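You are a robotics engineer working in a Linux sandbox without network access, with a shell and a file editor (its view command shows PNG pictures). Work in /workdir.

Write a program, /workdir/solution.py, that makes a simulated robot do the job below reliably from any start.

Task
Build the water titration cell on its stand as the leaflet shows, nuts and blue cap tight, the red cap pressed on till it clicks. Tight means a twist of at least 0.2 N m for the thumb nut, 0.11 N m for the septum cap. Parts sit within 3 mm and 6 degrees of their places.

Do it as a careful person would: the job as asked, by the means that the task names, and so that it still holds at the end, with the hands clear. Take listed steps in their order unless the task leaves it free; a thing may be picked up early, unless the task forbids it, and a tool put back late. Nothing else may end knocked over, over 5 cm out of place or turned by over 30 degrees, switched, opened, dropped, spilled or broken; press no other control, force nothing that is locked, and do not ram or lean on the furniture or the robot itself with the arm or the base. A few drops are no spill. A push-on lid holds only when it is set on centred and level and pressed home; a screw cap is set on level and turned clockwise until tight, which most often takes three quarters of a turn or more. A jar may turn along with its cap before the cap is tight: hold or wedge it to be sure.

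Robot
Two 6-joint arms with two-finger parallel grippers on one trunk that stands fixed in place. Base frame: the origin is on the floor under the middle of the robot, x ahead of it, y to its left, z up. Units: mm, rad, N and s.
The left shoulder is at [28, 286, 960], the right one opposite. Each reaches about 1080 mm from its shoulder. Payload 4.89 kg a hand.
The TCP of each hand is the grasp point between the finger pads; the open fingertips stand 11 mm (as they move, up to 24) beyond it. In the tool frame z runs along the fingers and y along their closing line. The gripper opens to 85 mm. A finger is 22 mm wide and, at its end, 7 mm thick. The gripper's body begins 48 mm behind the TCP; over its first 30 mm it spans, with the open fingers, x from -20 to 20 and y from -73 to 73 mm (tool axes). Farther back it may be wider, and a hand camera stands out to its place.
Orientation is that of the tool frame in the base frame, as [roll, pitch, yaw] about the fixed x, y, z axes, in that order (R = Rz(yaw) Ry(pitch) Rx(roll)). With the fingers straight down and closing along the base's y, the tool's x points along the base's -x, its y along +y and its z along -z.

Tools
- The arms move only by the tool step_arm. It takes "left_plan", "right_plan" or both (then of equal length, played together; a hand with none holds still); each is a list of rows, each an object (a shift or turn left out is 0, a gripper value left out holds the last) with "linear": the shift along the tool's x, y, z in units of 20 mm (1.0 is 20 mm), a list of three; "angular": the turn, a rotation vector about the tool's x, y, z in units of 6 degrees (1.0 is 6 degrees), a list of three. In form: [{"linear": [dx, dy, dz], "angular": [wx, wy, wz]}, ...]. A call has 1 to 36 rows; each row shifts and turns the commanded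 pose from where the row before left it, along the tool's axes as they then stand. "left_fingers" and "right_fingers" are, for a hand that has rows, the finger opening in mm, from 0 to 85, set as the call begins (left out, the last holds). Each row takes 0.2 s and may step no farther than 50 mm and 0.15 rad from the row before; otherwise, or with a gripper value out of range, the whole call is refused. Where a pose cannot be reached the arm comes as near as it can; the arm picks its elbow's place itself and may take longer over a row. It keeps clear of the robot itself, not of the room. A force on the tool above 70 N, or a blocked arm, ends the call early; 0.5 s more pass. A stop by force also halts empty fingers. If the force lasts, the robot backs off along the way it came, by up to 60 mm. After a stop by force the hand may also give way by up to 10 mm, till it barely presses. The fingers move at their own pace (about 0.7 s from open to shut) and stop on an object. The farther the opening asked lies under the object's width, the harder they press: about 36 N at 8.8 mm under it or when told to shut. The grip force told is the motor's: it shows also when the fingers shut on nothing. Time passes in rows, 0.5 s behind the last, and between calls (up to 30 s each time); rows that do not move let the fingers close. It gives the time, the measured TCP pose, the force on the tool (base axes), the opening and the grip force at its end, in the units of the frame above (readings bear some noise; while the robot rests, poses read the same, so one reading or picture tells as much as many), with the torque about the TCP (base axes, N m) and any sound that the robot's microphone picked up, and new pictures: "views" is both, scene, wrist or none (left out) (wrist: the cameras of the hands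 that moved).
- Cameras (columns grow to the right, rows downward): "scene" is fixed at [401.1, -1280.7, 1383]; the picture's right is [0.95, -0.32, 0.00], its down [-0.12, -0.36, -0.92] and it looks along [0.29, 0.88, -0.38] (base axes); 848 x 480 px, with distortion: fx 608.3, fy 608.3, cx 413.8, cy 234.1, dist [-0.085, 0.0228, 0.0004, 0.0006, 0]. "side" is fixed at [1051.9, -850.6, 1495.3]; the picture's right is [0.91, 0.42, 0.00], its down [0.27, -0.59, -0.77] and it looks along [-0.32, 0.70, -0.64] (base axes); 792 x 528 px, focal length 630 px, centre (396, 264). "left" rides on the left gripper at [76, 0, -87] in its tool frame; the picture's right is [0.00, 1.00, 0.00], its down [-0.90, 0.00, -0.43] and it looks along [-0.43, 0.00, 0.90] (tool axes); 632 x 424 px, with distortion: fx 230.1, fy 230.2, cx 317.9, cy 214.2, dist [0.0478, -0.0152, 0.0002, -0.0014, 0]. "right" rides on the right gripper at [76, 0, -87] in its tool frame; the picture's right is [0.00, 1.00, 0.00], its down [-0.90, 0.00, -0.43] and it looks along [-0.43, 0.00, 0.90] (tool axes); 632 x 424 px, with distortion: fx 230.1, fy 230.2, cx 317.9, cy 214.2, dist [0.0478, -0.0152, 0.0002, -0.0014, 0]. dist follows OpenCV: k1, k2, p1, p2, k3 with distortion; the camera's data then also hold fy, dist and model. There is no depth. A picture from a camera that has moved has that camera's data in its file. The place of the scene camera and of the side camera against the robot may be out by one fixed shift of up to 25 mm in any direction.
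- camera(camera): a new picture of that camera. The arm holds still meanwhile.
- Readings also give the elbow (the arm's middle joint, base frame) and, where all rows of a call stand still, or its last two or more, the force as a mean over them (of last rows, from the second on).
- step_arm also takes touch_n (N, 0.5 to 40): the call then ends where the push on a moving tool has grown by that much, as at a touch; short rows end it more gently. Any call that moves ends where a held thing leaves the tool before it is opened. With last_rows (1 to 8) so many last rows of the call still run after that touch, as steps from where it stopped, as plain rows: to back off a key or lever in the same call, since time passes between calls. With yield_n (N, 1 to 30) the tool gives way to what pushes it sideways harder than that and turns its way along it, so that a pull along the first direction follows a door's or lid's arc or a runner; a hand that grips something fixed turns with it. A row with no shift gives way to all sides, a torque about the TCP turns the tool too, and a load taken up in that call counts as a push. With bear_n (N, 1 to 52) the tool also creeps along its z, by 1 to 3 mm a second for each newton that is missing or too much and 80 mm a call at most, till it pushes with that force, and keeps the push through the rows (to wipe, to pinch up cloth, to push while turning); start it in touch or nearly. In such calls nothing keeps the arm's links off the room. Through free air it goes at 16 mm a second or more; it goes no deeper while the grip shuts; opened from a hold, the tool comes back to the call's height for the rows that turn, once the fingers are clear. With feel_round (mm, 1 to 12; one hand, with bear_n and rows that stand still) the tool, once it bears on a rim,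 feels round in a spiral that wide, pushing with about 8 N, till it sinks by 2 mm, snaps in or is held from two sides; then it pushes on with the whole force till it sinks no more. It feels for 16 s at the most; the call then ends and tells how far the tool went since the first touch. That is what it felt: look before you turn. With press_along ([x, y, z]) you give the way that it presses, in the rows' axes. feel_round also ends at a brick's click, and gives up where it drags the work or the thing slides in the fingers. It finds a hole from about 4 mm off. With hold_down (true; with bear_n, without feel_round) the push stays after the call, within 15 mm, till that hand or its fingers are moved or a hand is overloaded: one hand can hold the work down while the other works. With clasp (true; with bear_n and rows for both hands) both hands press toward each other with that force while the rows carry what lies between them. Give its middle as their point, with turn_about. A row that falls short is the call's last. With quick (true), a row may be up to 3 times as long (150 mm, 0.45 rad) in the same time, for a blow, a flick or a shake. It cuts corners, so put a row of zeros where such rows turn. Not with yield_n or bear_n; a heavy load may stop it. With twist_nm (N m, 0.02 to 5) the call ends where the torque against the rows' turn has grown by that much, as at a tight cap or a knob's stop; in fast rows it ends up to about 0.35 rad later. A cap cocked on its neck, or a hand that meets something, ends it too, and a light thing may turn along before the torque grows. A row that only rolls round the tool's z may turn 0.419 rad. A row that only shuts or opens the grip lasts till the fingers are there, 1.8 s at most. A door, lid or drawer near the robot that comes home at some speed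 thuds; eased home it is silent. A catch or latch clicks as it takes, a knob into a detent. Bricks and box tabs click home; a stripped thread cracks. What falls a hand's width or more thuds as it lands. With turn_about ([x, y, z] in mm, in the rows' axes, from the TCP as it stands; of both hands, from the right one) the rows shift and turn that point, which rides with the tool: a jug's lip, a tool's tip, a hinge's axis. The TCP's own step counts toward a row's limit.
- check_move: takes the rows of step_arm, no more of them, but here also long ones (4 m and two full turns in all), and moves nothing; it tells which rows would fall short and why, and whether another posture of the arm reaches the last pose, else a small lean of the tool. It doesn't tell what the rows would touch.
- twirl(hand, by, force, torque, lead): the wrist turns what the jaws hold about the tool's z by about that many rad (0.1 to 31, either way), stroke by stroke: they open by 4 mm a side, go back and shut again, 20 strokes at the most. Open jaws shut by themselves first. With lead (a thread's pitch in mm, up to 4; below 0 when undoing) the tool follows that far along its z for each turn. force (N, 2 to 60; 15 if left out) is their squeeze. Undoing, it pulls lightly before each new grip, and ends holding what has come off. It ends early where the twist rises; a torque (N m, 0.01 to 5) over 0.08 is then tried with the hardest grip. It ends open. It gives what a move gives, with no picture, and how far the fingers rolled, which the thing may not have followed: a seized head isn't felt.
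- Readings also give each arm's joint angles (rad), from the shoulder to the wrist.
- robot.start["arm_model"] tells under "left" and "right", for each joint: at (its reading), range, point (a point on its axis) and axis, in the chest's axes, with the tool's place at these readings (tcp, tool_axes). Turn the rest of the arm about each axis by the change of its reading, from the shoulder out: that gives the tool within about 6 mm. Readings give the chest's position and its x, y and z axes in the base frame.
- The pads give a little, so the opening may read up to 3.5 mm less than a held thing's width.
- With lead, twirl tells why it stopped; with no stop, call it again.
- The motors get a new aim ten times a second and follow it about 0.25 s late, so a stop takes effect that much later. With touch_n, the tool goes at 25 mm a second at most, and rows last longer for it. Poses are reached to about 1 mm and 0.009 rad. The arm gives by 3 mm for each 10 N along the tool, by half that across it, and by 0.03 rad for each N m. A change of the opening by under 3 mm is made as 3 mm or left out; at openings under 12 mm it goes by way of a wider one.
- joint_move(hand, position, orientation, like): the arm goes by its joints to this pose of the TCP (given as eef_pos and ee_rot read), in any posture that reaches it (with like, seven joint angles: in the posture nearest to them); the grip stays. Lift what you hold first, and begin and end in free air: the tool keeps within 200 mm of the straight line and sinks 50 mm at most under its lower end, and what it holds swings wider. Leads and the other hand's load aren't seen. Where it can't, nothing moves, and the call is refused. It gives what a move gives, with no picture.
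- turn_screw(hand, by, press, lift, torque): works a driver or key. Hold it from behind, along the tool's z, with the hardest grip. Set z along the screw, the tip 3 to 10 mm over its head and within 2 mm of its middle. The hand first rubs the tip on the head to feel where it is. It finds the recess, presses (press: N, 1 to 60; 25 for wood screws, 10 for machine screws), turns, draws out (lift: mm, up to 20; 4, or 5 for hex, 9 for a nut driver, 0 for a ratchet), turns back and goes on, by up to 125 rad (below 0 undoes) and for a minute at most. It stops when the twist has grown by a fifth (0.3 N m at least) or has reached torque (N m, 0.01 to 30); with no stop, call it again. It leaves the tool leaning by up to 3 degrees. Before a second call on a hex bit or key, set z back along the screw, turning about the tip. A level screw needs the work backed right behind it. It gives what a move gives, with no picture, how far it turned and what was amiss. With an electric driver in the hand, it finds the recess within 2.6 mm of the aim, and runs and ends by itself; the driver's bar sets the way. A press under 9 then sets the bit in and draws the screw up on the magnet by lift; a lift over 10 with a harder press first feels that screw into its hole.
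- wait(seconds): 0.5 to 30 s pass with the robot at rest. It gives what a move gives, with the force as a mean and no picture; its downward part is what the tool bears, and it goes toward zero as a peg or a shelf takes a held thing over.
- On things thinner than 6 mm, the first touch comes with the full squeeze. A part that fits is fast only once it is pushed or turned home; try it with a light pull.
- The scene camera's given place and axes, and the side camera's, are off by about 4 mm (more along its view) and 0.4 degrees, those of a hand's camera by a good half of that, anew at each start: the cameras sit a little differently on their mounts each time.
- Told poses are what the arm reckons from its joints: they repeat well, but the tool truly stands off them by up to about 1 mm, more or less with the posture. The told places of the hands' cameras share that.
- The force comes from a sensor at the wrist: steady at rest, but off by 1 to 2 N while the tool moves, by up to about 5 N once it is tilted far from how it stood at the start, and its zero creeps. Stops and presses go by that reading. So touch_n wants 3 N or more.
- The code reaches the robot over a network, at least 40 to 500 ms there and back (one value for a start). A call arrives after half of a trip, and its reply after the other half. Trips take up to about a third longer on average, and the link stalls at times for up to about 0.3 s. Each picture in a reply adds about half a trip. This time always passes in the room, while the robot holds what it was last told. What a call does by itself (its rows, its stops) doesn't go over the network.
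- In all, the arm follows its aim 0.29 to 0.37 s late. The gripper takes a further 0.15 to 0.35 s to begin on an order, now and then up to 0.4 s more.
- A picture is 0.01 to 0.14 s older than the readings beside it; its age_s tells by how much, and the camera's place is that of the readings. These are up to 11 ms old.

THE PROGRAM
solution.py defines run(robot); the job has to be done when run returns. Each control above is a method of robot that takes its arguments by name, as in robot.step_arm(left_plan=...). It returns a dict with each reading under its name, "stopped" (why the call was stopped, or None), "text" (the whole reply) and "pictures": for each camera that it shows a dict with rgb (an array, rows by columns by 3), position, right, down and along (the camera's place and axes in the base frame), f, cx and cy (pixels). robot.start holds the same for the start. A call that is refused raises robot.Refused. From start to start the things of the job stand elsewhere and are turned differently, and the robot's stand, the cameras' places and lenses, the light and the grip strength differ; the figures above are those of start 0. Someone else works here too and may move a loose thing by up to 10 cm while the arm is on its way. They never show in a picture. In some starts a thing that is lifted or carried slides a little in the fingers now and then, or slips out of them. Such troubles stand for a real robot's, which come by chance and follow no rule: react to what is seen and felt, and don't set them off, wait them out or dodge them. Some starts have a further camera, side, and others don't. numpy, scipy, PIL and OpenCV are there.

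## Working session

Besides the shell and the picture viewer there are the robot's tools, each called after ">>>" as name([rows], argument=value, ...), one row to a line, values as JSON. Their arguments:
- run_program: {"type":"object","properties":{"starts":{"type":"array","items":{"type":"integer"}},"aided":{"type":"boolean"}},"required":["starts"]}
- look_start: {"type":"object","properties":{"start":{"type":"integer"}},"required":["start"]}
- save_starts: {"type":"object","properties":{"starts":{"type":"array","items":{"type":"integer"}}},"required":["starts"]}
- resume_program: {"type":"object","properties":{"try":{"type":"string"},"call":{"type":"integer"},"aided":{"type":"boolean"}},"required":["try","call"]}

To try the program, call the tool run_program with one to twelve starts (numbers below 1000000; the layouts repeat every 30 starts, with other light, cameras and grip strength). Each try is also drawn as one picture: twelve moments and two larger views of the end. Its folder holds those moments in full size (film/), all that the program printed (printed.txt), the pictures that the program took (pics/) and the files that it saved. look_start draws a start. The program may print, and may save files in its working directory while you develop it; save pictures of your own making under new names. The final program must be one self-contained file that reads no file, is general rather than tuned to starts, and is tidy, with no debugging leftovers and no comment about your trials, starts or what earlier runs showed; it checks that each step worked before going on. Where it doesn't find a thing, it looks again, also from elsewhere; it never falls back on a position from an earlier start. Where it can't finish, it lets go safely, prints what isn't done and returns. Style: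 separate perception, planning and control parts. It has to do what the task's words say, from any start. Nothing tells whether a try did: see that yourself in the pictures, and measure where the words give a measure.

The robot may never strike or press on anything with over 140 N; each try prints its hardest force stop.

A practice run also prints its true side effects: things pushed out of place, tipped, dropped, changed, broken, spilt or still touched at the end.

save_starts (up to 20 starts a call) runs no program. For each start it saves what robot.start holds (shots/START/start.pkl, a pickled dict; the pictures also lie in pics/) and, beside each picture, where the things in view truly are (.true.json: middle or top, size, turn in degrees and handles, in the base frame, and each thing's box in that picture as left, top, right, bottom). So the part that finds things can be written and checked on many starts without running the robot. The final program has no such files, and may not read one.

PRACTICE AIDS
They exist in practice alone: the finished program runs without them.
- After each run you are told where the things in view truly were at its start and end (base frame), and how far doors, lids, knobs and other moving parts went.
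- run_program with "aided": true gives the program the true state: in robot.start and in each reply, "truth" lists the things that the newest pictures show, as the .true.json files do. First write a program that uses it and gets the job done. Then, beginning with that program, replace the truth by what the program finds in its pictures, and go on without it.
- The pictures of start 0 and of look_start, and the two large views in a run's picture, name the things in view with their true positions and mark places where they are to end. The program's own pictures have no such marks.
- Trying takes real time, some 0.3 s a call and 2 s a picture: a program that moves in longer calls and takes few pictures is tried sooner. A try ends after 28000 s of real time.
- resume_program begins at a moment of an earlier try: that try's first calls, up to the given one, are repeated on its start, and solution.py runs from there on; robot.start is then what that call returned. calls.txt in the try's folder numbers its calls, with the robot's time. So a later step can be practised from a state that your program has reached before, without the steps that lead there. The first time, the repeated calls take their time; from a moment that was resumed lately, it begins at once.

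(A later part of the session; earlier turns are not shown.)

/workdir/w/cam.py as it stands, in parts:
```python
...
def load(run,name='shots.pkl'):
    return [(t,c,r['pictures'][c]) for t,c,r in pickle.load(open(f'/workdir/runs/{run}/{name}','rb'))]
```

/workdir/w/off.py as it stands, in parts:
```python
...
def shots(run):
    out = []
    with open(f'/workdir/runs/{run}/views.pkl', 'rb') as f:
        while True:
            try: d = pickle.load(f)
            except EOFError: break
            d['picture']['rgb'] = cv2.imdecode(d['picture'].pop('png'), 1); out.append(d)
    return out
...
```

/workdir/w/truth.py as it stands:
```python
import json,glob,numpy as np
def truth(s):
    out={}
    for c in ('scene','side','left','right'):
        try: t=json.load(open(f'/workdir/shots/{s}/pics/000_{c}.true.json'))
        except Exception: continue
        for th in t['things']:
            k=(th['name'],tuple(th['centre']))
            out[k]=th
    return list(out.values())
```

```bash
cd /workdir/w; python3 - <<'EOF'
from off import *
D=pickle.load(open('../runs/010_start2/shots.pkl','rb'))
print(type(D),[ (k if not isinstance(k,dict) else {a:(b if not hasattr(b,'shape') or b.size<4 else b.shape) for a,b in k.items() if a in('name','tag','label','cam')}) for k in D][:12]); print(D[6].keys())
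EOF
sed -n 1,200p lib0.py | grep -n "def snap" -A8
```

```text
<class 'list'> [('40 85', 'left', {'stopped': None, 'text': 'taken', 'taken': '', 'pictures': {'left': {'position': array([ 624.5,  -15.1, 1039.9]), 'right': array([-0.72, -0.6 ,  0.35]), 'down': array([-0.52,  0.13, -0.85]), 'along': array([ 0.46, -0.79, -0.4 ]), 'f': 230.1, 'cx': 317.9, 'cy': 214.2, 'fy': 230.2, 'dist': array([ 0.05, -0.02,  0.  , -0.  ,  0.  ]), 'model': 'radial', 'age_s': 0.098, 'rgb': array([[[ 91,  91, 101],
        [ 90,  91, 100],
        [ 90,  91, 101],
        ...,
        [ 94,  94, 100],
        [ 94,  93,  99],
        [ 95,  94, 101]],

       [[ 99,  98, 105],
        [ 91,  91,  98],
        [ 88,  89,  96],
        ...,
        [ 93,  93,  99],
        [ 91,  91,  97],
        [ 92,  92,  98]],

       [[159, 156, 159],
        [131, 129, 133],
        [104, 103, 108],
        ...,
        [ 91,  91,  97],
        [ 91,  91,  97],
        [ 92,  92,  98]],

       ...,

       [[118, 120, 125],
        [118, 119, 125],
        [116, 118, 123],
        ...,
        [ 86,  84,  85],
        [ 88,  85,  85],
        [ 88,  85,  85]],

       [[118, 119, 125],
        [118, 118, 125],
        [118, 118, 125],
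        ...,
        [ 87,  84,  84],
        [ 87,  85,  85],
        [ 88,  86,  87]],

       [[118, 120, 126],
        [120, 120, 127],
        [118, 119, 126],
        ...,
        [ 86,  84,  84],
        [ 88,  85,  86],
        [ 88,  86,  86]]], shape=(424, 632, 3), dtype=uint8)}}, 'state': {'stopped': None, 'time_s': 13.4, 'left_eef_pos': [661.1, -98.4, 968.6], 'left_ee_rot': [1.571, -1.218, 0.694], 'left_wrist_force': [-1.8, -2.3, 1.6], 'left_mean force': [-1.52, -2.49, 1.59], 'left_torque': [0.17, 0.06, 0.25], 'left_grip_width': 0.0, 'left_grip_force': 35.6, 'left_joint angles': [0.398, 0.946, 0.0, 1.674, 4.191, 1.093, -2.789], 'left_elbow': [375.1, 279.9, 1208.8], 'right_eef_pos': [786.1, -206.3, 940.3], 'right_ee_rot': [3.138, -0.002, -2.445], 'right_wrist_force': [0.1, 0.0, -0.2], 'right_mean force': [0.08, 0.14, -0.06], 'right_torque': [-0.01, 0.01, 0.0], 'right_grip_width': 85.0, 'right_grip_force': 0.1, 'right_joint angles': [0.108, 0.684, 0.0, 1.164, 1.845, 1.569, -0.588], 'right_elbow': [326.2, -384.0, 1289.0], "right joints allow a turn about the tool's z of": [3.491, -2.443], 'chest position': [-0.0, -0.0, 959.9], 'chest axes': [[1.0, 0.0, 0.0], [0.0, 1.0, 0.0], [0.0, 0.0, 1.0]]}}), ('own 85', 'right', {'stopped': None, 'text': 'taken', 'taken': '', 'pictures': {'right': {'position': array([ 727.8, -255.1, 1025.8]), 'right': array([-0.64,  0.77,  0.  ]), 'down': array([0.69, 0.58, 0.43]), 'along': array([ 0.33,  0.28, -0.9 ]), 'f': 230.1, 'cx': 317.9, 'cy': 214.2, 'fy': 230.2, 'dist': array([ 0.05, -0.02,  0.  , -0.  ,  0.  ]), 'model': 'radial', 'age_s': 0.085, 'rgb': array([[[146, 154, 171],
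        [149, 157, 172],
        [152, 160, 173],
        ...,
        [145, 143, 143],
        [147, 144, 144],
        [146, 142, 143]],

       [[146, 155, 170],
        [149, 157, 171],
        [154, 162, 175],
        ...,
        [146, 143, 144],
        [146, 143, 144],
        [145, 142, 142]],

       [[148, 156, 171],
        [150, 158, 172],
        [155, 163, 176],
        ...,
        [146, 143, 143],
        [145, 142, 143],
        [146, 143, 143]],

       ...,

       [[214, 215, 220],
        [218, 220, 223],
        [198, 200, 203],
        ...,
        [ 54,  56,  60],
        [ 53,  55,  58],
        [ 51,  52,  56]],

       [[217, 218, 221],
        [212, 213, 216],
        [142, 143, 146],
        ...,
        [ 54,  56,  59],
        [ 54,  56,  60],
        [ 53,  54,  58]],

       [[205, 205, 209],
        [155, 155, 159],
        [ 76,  76,  80],
        ...,
        [ 54,  55,  59],
        [ 54,  56,  60],
        [ 53,  56,  61]]], shape=(424, 632, 3), dtype=uint8)}}, 'state': {'stopped': None, 'time_s': 13.4, 'left_eef_pos': [661.1, -98.4, 968.6], 'left_ee_rot': [1.571, -1.218, 0.694], 'left_wrist_force': [-1.8, -2.3, 1.6], 'left_mean force': [-1.52, -2.49, 1.59], 'left_torque': [0.17, 0.06, 0.25], 'left_grip_width': 0.0, 'left_grip_force': 35.6, 'left_joint angles': [0.398, 0.946, 0.0, 1.674, 4.191, 1.093, -2.789], 'left_elbow': [375.1, 279.9, 1208.8], 'right_eef_pos': [786.1, -206.3, 940.3], 'right_ee_rot': [3.138, -0.002, -2.445], 'right_wrist_force': [0.1, 0.0, -0.2], 'right_mean force': [0.08, 0.14, -0.06], 'right_torque': [-0.01, 0.01, 0.0], 'right_grip_width': 85.0, 'right_grip_force': 0.1, 'right_joint angles': [0.108, 0.684, 0.0, 1.164, 1.845, 1.569, -0.588], 'right_elbow': [326.2, -384.0, 1289.0], "right joints allow a turn about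 the tool's z of": [3.491, -2.443], 'chest position': [-0.0, -0.0, 959.9], 'chest axes': [[1.0, 0.0, 0.0], [0.0, 1.0, 0.0], [0.0, 0.0, 1.0]]}}), ('130 85', 'left', {'stopped': None, 'text': 'taken', 'taken': '', 'pictures': {'left': {'position': array([ 624.5,  -15.1, 1039.9]), 'right': array([-0.72, -0.6 ,  0.35]), 'down': array([-0.52,  0.13, -0.85]), 'along': array([ 0.46, -0.79, -0.4 ]), 'f': 230.1, 'cx': 317.9, 'cy': 214.2, 'fy': 230.2, 'dist': array([ 0.05, -0.02,  0.  , -0.  ,  0.  ]), 'model': 'radial', 'age_s': 0.086, 'rgb': array([[[ 86,  87,  96],
        [ 86,  87,  96],
        [ 86,  87,  96],
        ...,
        [ 89,  90,  95],
        [ 90,  89,  96],
        [ 89,  90,  95]],

       [[ 97,  96, 103],
        [ 86,  85,  93],
        [ 83,  82,  91],
        ...,
        [ 87,  86,  93],
        [ 88,  87,  94],
        [ 88,  87,  94]],

       [[160, 156, 159],
        [127, 124, 128],
        [ 99,  97, 102],
        ...,
        [ 87,  87,  93],
        [ 87,  88,  93],
        [ 86,  86,  92]],

       ...,

       [[112, 112, 118],
        [113, 113, 119],
        [110, 111, 117],
        ...,
        [ 84,  82,  83],
        [ 84,  81,  82],
        [ 83,  80,  82]],

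       [[114, 114, 119],
        [113, 113, 119],
        [111, 112, 118],
        ...,
        [ 84,  81,  82],
        [ 83,  80,  81],
        [ 83,  79,  81]],

       [[115, 115, 120],
        [113, 114, 119],
        [113, 113, 118],
        ...,
        [ 83,  81,  82],
        [ 83,  81,  81],
        [ 84,  82,  82]]], shape=(424, 632, 3), dtype=uint8)}}, 'state': {'stopped': None, 'time_s': 19.7, 'left_eef_pos': [661.1, -98.4, 968.5], 'left_ee_rot': [1.571, -1.218, 0.694], 'left_wrist_force': [-1.4, -2.6, 1.4], 'left_mean force': [-1.55, -2.47, 1.59], 'left_torque': [0.16, 0.06, 0.22], 'left_grip_width': 0.0, 'left_grip_force': 35.2, 'left_joint angles': [0.398, 0.946, 0.0, 1.674, 4.191, 1.093, -2.789], 'left_elbow': [375.1, 279.9, 1208.8], 'right_eef_pos': [786.2, -206.3, 940.1], 'right_ee_rot': [-3.14, -0.002, -0.874], 'right_wrist_force': [-0.2, 0.2, 0.0], 'right_mean force': [-0.12, 0.23, 0.06], 'right_torque': [-0.04, -0.04, 0.0], 'right_grip_width': 85.0, 'right_grip_force': 0.1, 'right_joint angles': [0.108, 0.682, 0.0, 1.169, 1.854, 1.571, -2.159], 'right_elbow': [324.9, -383.9, 1290.1], "right joints allow a turn about the tool's z of": [5.061, -0.873], 'chest position': [-0.0, -0.0, 959.9], 'chest axes': [[1.0, 0.0, 0.0], [0.0, 1.0, 0.0], [0.0, 0.0, 1.0]]}}), ('own 85', 'right', {'stopped': None, 'text': 'taken', 'taken': '', 'pictures': {'right': {'position': array([ 834.2, -264.6, 1025.7]), 'right': array([-0.77, -0.64, -0.  ]), 'down': array([-0.58,  0.69,  0.43]), 'along': array([-0.27,  0.33, -0.9 ]), 'f': 230.1, 'cx': 317.9, 'cy': 214.2, 'fy': 230.2, 'dist': array([ 0.05, -0.02,  0.  , -0.  ,  0.  ]), 'model': 'radial', 'age_s': 0.083, 'rgb': array([[[180, 179, 172],
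        [181, 179, 172],
        [180, 178, 173],
        ...,
        [173, 184, 199],
        [174, 185, 199],
        [173, 185, 200]],

       [[180, 179, 172],
        [180, 179, 171],
        [180, 178, 172],
        ...,
        [175, 185, 201],
        [176, 186, 202],
        [175, 186, 203]],

       [[181, 180, 172],
        [182, 180, 172],
        [182, 180, 172],
        ...,
        [176, 186, 202],
        [176, 187, 202],
        [175, 186, 201]],

       ...,

       [[117, 115, 118],
        [114, 114, 117],
        [123, 124, 129],
        ...,
        [ 90,  91,  96],
        [ 91,  92,  97],
        [ 91,  93,  98]],

       [[117, 116, 119],
        [121, 121, 127],
        [147, 148, 154],
        ...,
        [ 91,  93,  97],
        [ 91,  92,  97],
        [ 92,  94,  98]],

       [[124, 123, 126],
        [149, 149, 155],
        [166, 167, 175],
        ...,
        [ 89,  91,  96],
        [ 90,  92,  96],
        [ 89,  91,  96]]], shape=(424, 632, 3), dtype=uint8)}}, 'state': {'stopped': None, 'time_s': 19.7, 'left_eef_pos': [661.1, -98.4, 968.5], 'left_ee_rot': [1.571, -1.218, 0.694], 'left_wrist_force': [-1.4, -2.6, 1.4], 'left_mean force': [-1.55, -2.47, 1.59], 'left_torque': [0.16, 0.06, 0.22], 'left_grip_width': 0.0, 'left_grip_force': 35.2, 'left_joint angles': [0.398, 0.946, 0.0, 1.674, 4.191, 1.093, -2.789], 'left_elbow': [375.1, 279.9, 1208.8], 'right_eef_pos': [786.2, -206.3, 940.1], 'right_ee_rot': [-3.14, -0.002, -0.874], 'right_wrist_force': [-0.2, 0.2, 0.0], 'right_mean force': [-0.12, 0.23, 0.06], 'right_torque': [-0.04, -0.04, 0.0], 'right_grip_width': 85.0, 'right_grip_force': 0.1, 'right_joint angles': [0.108, 0.682, 0.0, 1.169, 1.854, 1.571, -2.159], 'right_elbow': [324.9, -383.9, 1290.1], "right joints allow a turn about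 the tool's z of": [5.061, -0.873], 'chest position': [-0.0, -0.0, 959.9], 'chest axes': [[1.0, 0.0, 0.0], [0.0, 1.0, 0.0], [0.0, 0.0, 1.0]]}}), ('130 40', 'left', {'stopped': None, 'text': 'taken', 'taken': '', 'pictures': {'left': {'position': array([ 624.5,  -15.1, 1039.9]), 'right': array([-0.72, -0.6 ,  0.35]), 'down': array([-0.52,  0.13, -0.85]), 'along': array([ 0.46, -0.79, -0.4 ]), 'f': 230.1, 'cx': 317.9, 'cy': 214.2, 'fy': 230.2, 'dist': array([ 0.05, -0.02,  0.  , -0.  ,  0.  ]), 'model': 'radial', 'age_s': 0.075, 'rgb': array([[[ 82,  84,  93],
        [ 82,  83,  93],
        [ 83,  84,  93],
        ...,
        [ 84,  84,  89],
        [ 86,  86,  91],
        [ 84,  84,  89]],

       [[ 84,  84,  90],
        [ 83,  82,  90],
        [ 80,  80,  88],
        ...,
        [ 84,  83,  89],
        [ 84,  84,  89],
        [ 84,  84,  90]],

       [[128, 125, 129],
        [116, 114, 119],
        [ 95,  93,  98],
        ...,
        [ 82,  83,  88],
        [ 83,  83,  88],
        [ 83,  82,  88]],

       ...,

       [[108, 108, 113],
        [107, 108, 113],
        [106, 106, 111],
        ...,
        [ 80,  77,  78],
        [ 79,  77,  77],
        [ 78,  76,  76]],

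       [[109, 109, 115],
        [108, 109, 115],
        [107, 107, 113],
        ...,
        [ 79,  77,  77],
        [ 79,  77,  78],
        [ 79,  77,  78]],

       [[109, 110, 116],
        [110, 111, 117],
        [108, 109, 114],
        ...,
        [ 80,  77,  78],
        [ 80,  77,  78],
        [ 79,  77,  78]]], shape=(424, 632, 3), dtype=uint8)}}, 'state': {'stopped': None, 'time_s': 23.6, 'left_eef_pos': [661.1, -98.4, 968.5], 'left_ee_rot': [1.571, -1.218, 0.694], 'left_wrist_force': [-1.8, -2.7, 2.0], 'left_mean force': [-1.54, -2.49, 1.57], 'left_torque': [0.22, 0.09, 0.28], 'left_grip_width': 0.0, 'left_grip_force': 35.5, 'left_joint angles': [0.398, 0.946, 0.0, 1.674, 4.191, 1.093, -2.789], 'left_elbow': [375.1, 279.9, 1208.8], 'right_eef_pos': [786.2, -206.3, 940.1], 'right_ee_rot': [-3.14, -0.002, -0.874], 'right_wrist_force': [-0.1, 0.4, 0.0], 'right_mean force': [-0.11, 0.28, 0.06], 'right_torque': [-0.05, -0.02, 0.0], 'right_grip_width': 40.2, 'right_grip_force': 0.1, 'right_joint angles': [0.108, 0.682, 0.0, 1.169, 1.854, 1.571, -2.159], 'right_elbow': [324.9, -383.9, 1290.1], "right joints allow a turn about the tool's z of": [5.236, -0.873], 'chest position': [-0.0, -0.0, 959.9], 'chest axes': [[1.0, 0.0, 0.0], [0.0, 1.0, 0.0], [0.0, 0.0, 1.0]]}}), ('own 40', 'right', {'stopped': None, 'text': 'taken', 'taken': '', 'pictures': {'right': {'position': array([ 834.2, -264.6, 1025.7]), 'right': array([-0.77, -0.64, -0.  ]), 'down': array([-0.58,  0.69,  0.43]), 'along': array([-0.27,  0.33, -0.9 ]), 'f': 230.1, 'cx': 317.9, 'cy': 214.2, 'fy': 230.2, 'dist': array([ 0.05, -0.02,  0.  , -0.  ,  0.  ]), 'model': 'radial', 'age_s': 0.095, 'rgb': array([[[172, 170, 165],
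        [172, 171, 164],
        [174, 173, 165],
        ...,
        [164, 176, 189],
        [163, 174, 188],
        [166, 176, 192]],

       [[170, 170, 163],
        [172, 171, 163],
        [173, 172, 164],
        ...,
        [166, 176, 191],
        [166, 176, 191],
        [168, 177, 192]],

       [[173, 171, 164],
        [172, 172, 163],
        [174, 172, 165],
        ...,
        [167, 176, 192],
        [167, 176, 191],
        [168, 177, 192]],

       ...,

       [[117, 117, 118],
        [119, 118, 120],
        [118, 118, 120],
        ...,
        [104, 106, 112],
        [105, 106, 112],
        [103, 104, 110]],

       [[117, 118, 119],
        [119, 119, 120],
        [120, 118, 120],
        ...,
        [105, 107, 113],
        [106, 108, 114],
        [105, 106, 112]],

       [[119, 118, 120],
        [121, 120, 121],
        [121, 120, 120],
        ...,
        [106, 107, 113],
        [106, 108, 114],
        [107, 109, 115]]], shape=(424, 632, 3), dtype=uint8)}}, 'state': {'stopped': None, 'time_s': 23.6, 'left_eef_pos': [661.1, -98.4, 968.5], 'left_ee_rot': [1.571, -1.218, 0.694], 'left_wrist_force': [-1.8, -2.7, 2.0], 'left_mean force': [-1.54, -2.49, 1.57], 'left_torque': [0.22, 0.09, 0.28], 'left_grip_width': 0.0, 'left_grip_force': 35.5, 'left_joint angles': [0.398, 0.946, 0.0, 1.674, 4.191, 1.093, -2.789], 'left_elbow': [375.1, 279.9, 1208.8], 'right_eef_pos': [786.2, -206.3, 940.1], 'right_ee_rot': [-3.14, -0.002, -0.874], 'right_wrist_force': [-0.1, 0.4, 0.0], 'right_mean force': [-0.11, 0.28, 0.06], 'right_torque': [-0.05, -0.02, 0.0], 'right_grip_width': 40.2, 'right_grip_force': 0.1, 'right_joint angles': [0.108, 0.682, 0.0, 1.169, 1.854, 1.571, -2.159], 'right_elbow': [324.9, -383.9, 1290.1], "right joints allow a turn about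 the tool's z of": [5.236, -0.873], 'chest position': [-0.0, -0.0, 959.9], 'chest axes': [[1.0, 0.0, 0.0], [0.0, 1.0, 0.0], [0.0, 0.0, 1.0]]}}), ('130 10', 'left', {'stopped': None, 'text': 'taken', 'taken': '', 'pictures': {'left': {'position': array([ 624.5,  -15.1, 1039.9]), 'right': array([-0.72, -0.6 ,  0.35]), 'down': array([-0.52,  0.13, -0.85]), 'along': array([ 0.46, -0.79, -0.4 ]), 'f': 230.1, 'cx': 317.9, 'cy': 214.2, 'fy': 230.2, 'dist': array([ 0.05, -0.02,  0.  , -0.  ,  0.  ]), 'model': 'radial', 'age_s': 0.087, 'rgb': array([[[ 75,  75,  84],
        [ 75,  77,  85],
        [ 75,  78,  85],
        ...,
        [ 77,  77,  81],
        [ 77,  76,  82],
        [ 78,  77,  82]],

       [[ 76,  75,  82],
        [ 76,  76,  82],
        [ 73,  73,  80],
        ...,
        [ 76,  75,  80],
        [ 75,  74,  79],
        [ 76,  76,  81]],

       [[115, 112, 116],
        [107, 104, 108],
        [ 87,  85,  90],
        ...,
        [ 74,  74,  79],
        [ 75,  74,  79],
        [ 76,  76,  80]],

       ...,

       [[100, 100, 105],
        [ 99, 100, 105],
        [ 97,  98, 102],
        ...,
        [ 72,  70,  71],
        [ 73,  71,  71],
        [ 72,  70,  71]],

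       [[ 99,  99, 106],
        [ 99,  99, 105],
        [ 98,  98, 104],
        ...,
        [ 71,  69,  70],
        [ 73,  70,  72],
        [ 73,  70,  71]],

       [[100, 101, 107],
        [100, 100, 106],
        [ 97,  98, 103],
        ...,
        [ 72,  70,  71],
        [ 72,  69,  71],
        [ 73,  70,  71]]], shape=(424, 632, 3), dtype=uint8)}}, 'state': {'stopped': None, 'time_s': 27.6, 'left_eef_pos': [661.0, -98.4, 968.5], 'left_ee_rot': [1.571, -1.218, 0.694], 'left_wrist_force': [-1.3, -2.7, 1.7], 'left_mean force': [-1.54, -2.51, 1.58], 'left_torque': [0.19, 0.07, 0.25], 'left_grip_width': 0.0, 'left_grip_force': 35.5, 'left_joint angles': [0.398, 0.946, 0.0, 1.674, 4.191, 1.093, -2.789], 'left_elbow': [375.1, 279.9, 1208.8], 'right_eef_pos': [786.2, -206.3, 940.1], 'right_ee_rot': [-3.14, -0.002, -0.874], 'right_wrist_force': [-0.1, 0.3, -0.1], 'right_mean force': [-0.06, 0.29, -0.06], 'right_torque': [-0.05, -0.01, 0.0], 'right_grip_width': 10.1, 'right_grip_force': 0.1, 'right_joint angles': [0.108, 0.682, 0.0, 1.169, 1.854, 1.571, -2.159], 'right_elbow': [324.9, -383.9, 1290.1], "right joints allow a turn about the tool's z of": [5.236, -0.873], 'chest position': [-0.0, -0.0, 959.9], 'chest axes': [[1.0, 0.0, 0.0], [0.0, 1.0, 0.0], [0.0, 0.0, 1.0]]}}), ('own 10', 'right', {'stopped': None, 'text': 'taken', 'taken': '', 'pictures': {'right': {'position': array([ 834.2, -264.6, 1025.7]), 'right': array([-0.77, -0.64, -0.  ]), 'down': array([-0.58,  0.69,  0.43]), 'along': array([-0.27,  0.33, -0.9 ]), 'f': 230.1, 'cx': 317.9, 'cy': 214.2, 'fy': 230.2, 'dist': array([ 0.05, -0.02,  0.  , -0.  ,  0.  ]), 'model': 'radial', 'age_s': 0.107, 'rgb': array([[[182, 181, 174],
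        [183, 181, 173],
        [183, 181, 175],
        ...,
        [177, 187, 203],
        [177, 187, 203],
        [176, 187, 202]],

       [[183, 182, 174],
        [183, 181, 173],
        [182, 180, 173],
        ...,
        [178, 187, 203],
        [178, 187, 203],
        [177, 186, 201]],

       [[184, 180, 174],
        [183, 181, 173],
        [183, 181, 173],
        ...,
        [178, 187, 203],
        [177, 187, 203],
        [177, 187, 203]],

       ...,

       [[127, 126, 128],
        [127, 125, 127],
        [127, 126, 128],
        ...,
        [108, 109, 117],
        [110, 111, 119],
        [111, 111, 119]],

       [[128, 126, 128],
        [129, 126, 129],
        [129, 127, 129],
        ...,
        [110, 112, 118],
        [110, 113, 119],
        [113, 114, 121]],

       [[129, 127, 129],
        [130, 128, 130],
        [129, 127, 130],
        ...,
        [113, 114, 121],
        [112, 115, 123],
        [113, 116, 124]]], shape=(424, 632, 3), dtype=uint8)}}, 'state': {'stopped': None, 'time_s': 27.6, 'left_eef_pos': [661.0, -98.4, 968.5], 'left_ee_rot': [1.571, -1.218, 0.694], 'left_wrist_force': [-1.3, -2.7, 1.7], 'left_mean force': [-1.54, -2.51, 1.58], 'left_torque': [0.19, 0.07, 0.25], 'left_grip_width': 0.0, 'left_grip_force': 35.5, 'left_joint angles': [0.398, 0.946, 0.0, 1.674, 4.191, 1.093, -2.789], 'left_elbow': [375.1, 279.9, 1208.8], 'right_eef_pos': [786.2, -206.3, 940.1], 'right_ee_rot': [-3.14, -0.002, -0.874], 'right_wrist_force': [-0.1, 0.3, -0.1], 'right_mean force': [-0.06, 0.29, -0.06], 'right_torque': [-0.05, -0.01, 0.0], 'right_grip_width': 10.1, 'right_grip_force': 0.1, 'right_joint angles': [0.108, 0.682, 0.0, 1.169, 1.854, 1.571, -2.159], 'right_elbow': [324.9, -383.9, 1290.1], "right joints allow a turn about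 the tool's z of": [5.236, -0.873], 'chest position': [-0.0, -0.0, 959.9], 'chest axes': [[1.0, 0.0, 0.0], [0.0, 1.0, 0.0], [0.0, 0.0, 1.0]]}}), ('-50 40', 'left', {'stopped': None, 'text': 'taken', 'taken': '', 'pictures': {'left': {'position': array([ 624.5,  -15.1, 1039.9]), 'right': array([-0.72, -0.6 ,  0.35]), 'down': array([-0.52,  0.13, -0.85]), 'along': array([ 0.46, -0.79, -0.4 ]), 'f': 230.1, 'cx': 317.9, 'cy': 214.2, 'fy': 230.2, 'dist': array([ 0.05, -0.02,  0.  , -0.  ,  0.  ]), 'model': 'radial', 'age_s': 0.104, 'rgb': array([[[ 86,  88,  96],
        [ 85,  85,  94],
        [ 85,  86,  95],
        ...,
        [ 86,  87,  91],
        [ 87,  87,  91],
        [ 88,  88,  93]],

       [[ 96,  95, 102],
        [ 86,  85,  92],
        [ 83,  82,  90],
        ...,
        [ 84,  84,  89],
        [ 85,  85,  90],
        [ 87,  86,  92]],

       [[158, 155, 157],
        [126, 122, 126],
        [ 98,  95, 101],
        ...,
        [ 85,  85,  90],
        [ 84,  84,  90],
        [ 86,  86,  92]],

       ...,

       [[111, 112, 118],
        [112, 112, 118],
        [109, 110, 116],
        ...,
        [ 83,  80,  81],
        [ 82,  79,  81],
        [ 82,  79,  80]],

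       [[111, 112, 118],
        [112, 113, 119],
        [111, 112, 117],
        ...,
        [ 82,  80,  80],
        [ 82,  80,  81],
        [ 82,  79,  80]],

       [[113, 115, 119],
        [113, 115, 120],
        [112, 114, 119],
        ...,
        [ 82,  80,  80],
        [ 82,  80,  81],
        [ 82,  80,  81]]], shape=(424, 632, 3), dtype=uint8)}}, 'state': {'stopped': None, 'time_s': 37.0, 'left_eef_pos': [661.1, -98.4, 968.5], 'left_ee_rot': [1.571, -1.218, 0.694], 'left_wrist_force': [-1.4, -2.8, 1.7], 'left_mean force': [-1.55, -2.54, 1.58], 'left_torque': [0.19, 0.07, 0.24], 'left_grip_width': 0.0, 'left_grip_force': 36.2, 'left_joint angles': [0.398, 0.946, 0.0, 1.674, 4.191, 1.093, -2.789], 'left_elbow': [375.1, 279.9, 1208.8], 'right_eef_pos': [786.0, -206.5, 940.3], 'right_ee_rot': [-3.142, 0.0, 2.276], 'right_wrist_force': [0.1, 0.6, -0.4], 'right_mean force': [0.03, 0.62, -0.22], 'right_torque': [-0.1, 0.01, 0.0], 'right_grip_width': 40.2, 'right_grip_force': 0.1, 'right_joint angles': [0.108, 0.682, 0.0, 1.168, 1.848, 1.571, 0.972], 'right_elbow': [325.9, -383.9, 1290.1], "right joints allow a turn about the tool's z of": [2.094, -4.014], 'chest position': [-0.0, -0.0, 959.9], 'chest axes': [[1.0, 0.0, 0.0], [0.0, 1.0, 0.0], [0.0, 0.0, 1.0]]}}), ('own 40', 'right', {'stopped': None, 'text': 'taken', 'taken': '', 'pictures': {'right': {'position': array([ 736.4, -148.9, 1025.9]), 'right': array([ 0.76,  0.65, -0.  ]), 'down': array([ 0.58, -0.69,  0.43]), 'along': array([ 0.28, -0.33, -0.9 ]), 'f': 230.1, 'cx': 317.9, 'cy': 214.2, 'fy': 230.2, 'dist': array([ 0.05, -0.02,  0.  , -0.  ,  0.  ]), 'model': 'radial', 'age_s': 0.1, 'rgb': array([[[135, 132, 134],
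        [137, 133, 134],
        [137, 134, 136],
        ...,
        [ 95, 102, 112],
        [101, 109, 118],
        [109, 118, 126]],

       [[137, 134, 135],
        [136, 134, 134],
        [135, 132, 133],
        ...,
        [110, 117, 128],
        [111, 120, 130],
        [112, 121, 130]],

       [[135, 133, 133],
        [136, 134, 134],
        [136, 134, 135],
        ...,
        [113, 121, 131],
        [112, 121, 131],
        [113, 121, 130]],

       ...,

       [[ 84,  85,  87],
        [ 86,  87,  89],
        [ 86,  87,  89],
        ...,
        [ 98,  98,  99],
        [109, 108, 110],
        [134, 134, 135]],

       [[ 84,  85,  87],
        [ 84,  85,  88],
        [ 84,  84,  89],
        ...,
        [112, 112, 114],
        [110, 110, 113],
        [135, 135, 136]],

       [[ 85,  84,  87],
        [ 83,  84,  86],
        [ 82,  83,  87],
        ...,
        [139, 139, 140],
        [129, 129, 131],
        [146, 146, 147]]], shape=(424, 632, 3), dtype=uint8)}}, 'state': {'stopped': None, 'time_s': 37.0, 'left_eef_pos': [661.1, -98.4, 968.5], 'left_ee_rot': [1.571, -1.218, 0.694], 'left_wrist_force': [-1.4, -2.8, 1.7], 'left_mean force': [-1.55, -2.54, 1.58], 'left_torque': [0.19, 0.07, 0.24], 'left_grip_width': 0.0, 'left_grip_force': 36.2, 'left_joint angles': [0.398, 0.946, 0.0, 1.674, 4.191, 1.093, -2.789], 'left_elbow': [375.1, 279.9, 1208.8], 'right_eef_pos': [786.0, -206.5, 940.3], 'right_ee_rot': [-3.142, 0.0, 2.276], 'right_wrist_force': [0.1, 0.6, -0.4], 'right_mean force': [0.03, 0.62, -0.22], 'right_torque': [-0.1, 0.01, 0.0], 'right_grip_width': 40.2, 'right_grip_force': 0.1, 'right_joint angles': [0.108, 0.682, 0.0, 1.168, 1.848, 1.571, 0.972], 'right_elbow': [325.9, -383.9, 1290.1], "right joints allow a turn about the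 tool's z of": [2.094, -4.014], 'chest position': [-0.0, -0.0, 959.9], 'chest axes': [[1.0, 0.0, 0.0], [0.0, 1.0, 0.0], [0.0, 0.0, 1.0]]}})]
76:    def snap(s,c,tag=''):
77-        r=s.r.camera(camera=c); r['state']={k:v for k,v in s.last.items() if k not in('pictures','text')}; s.shots.append((tag,c,r)); return r
78-    def save(s,name='shots.pkl'):
79-        pickle.dump(s.shots,open(name,'wb'))Traceback (most recent call last):
  File "<stdin>", line 3, in <module>
AttributeError: 'tuple' object has no attribute 'keys'
```

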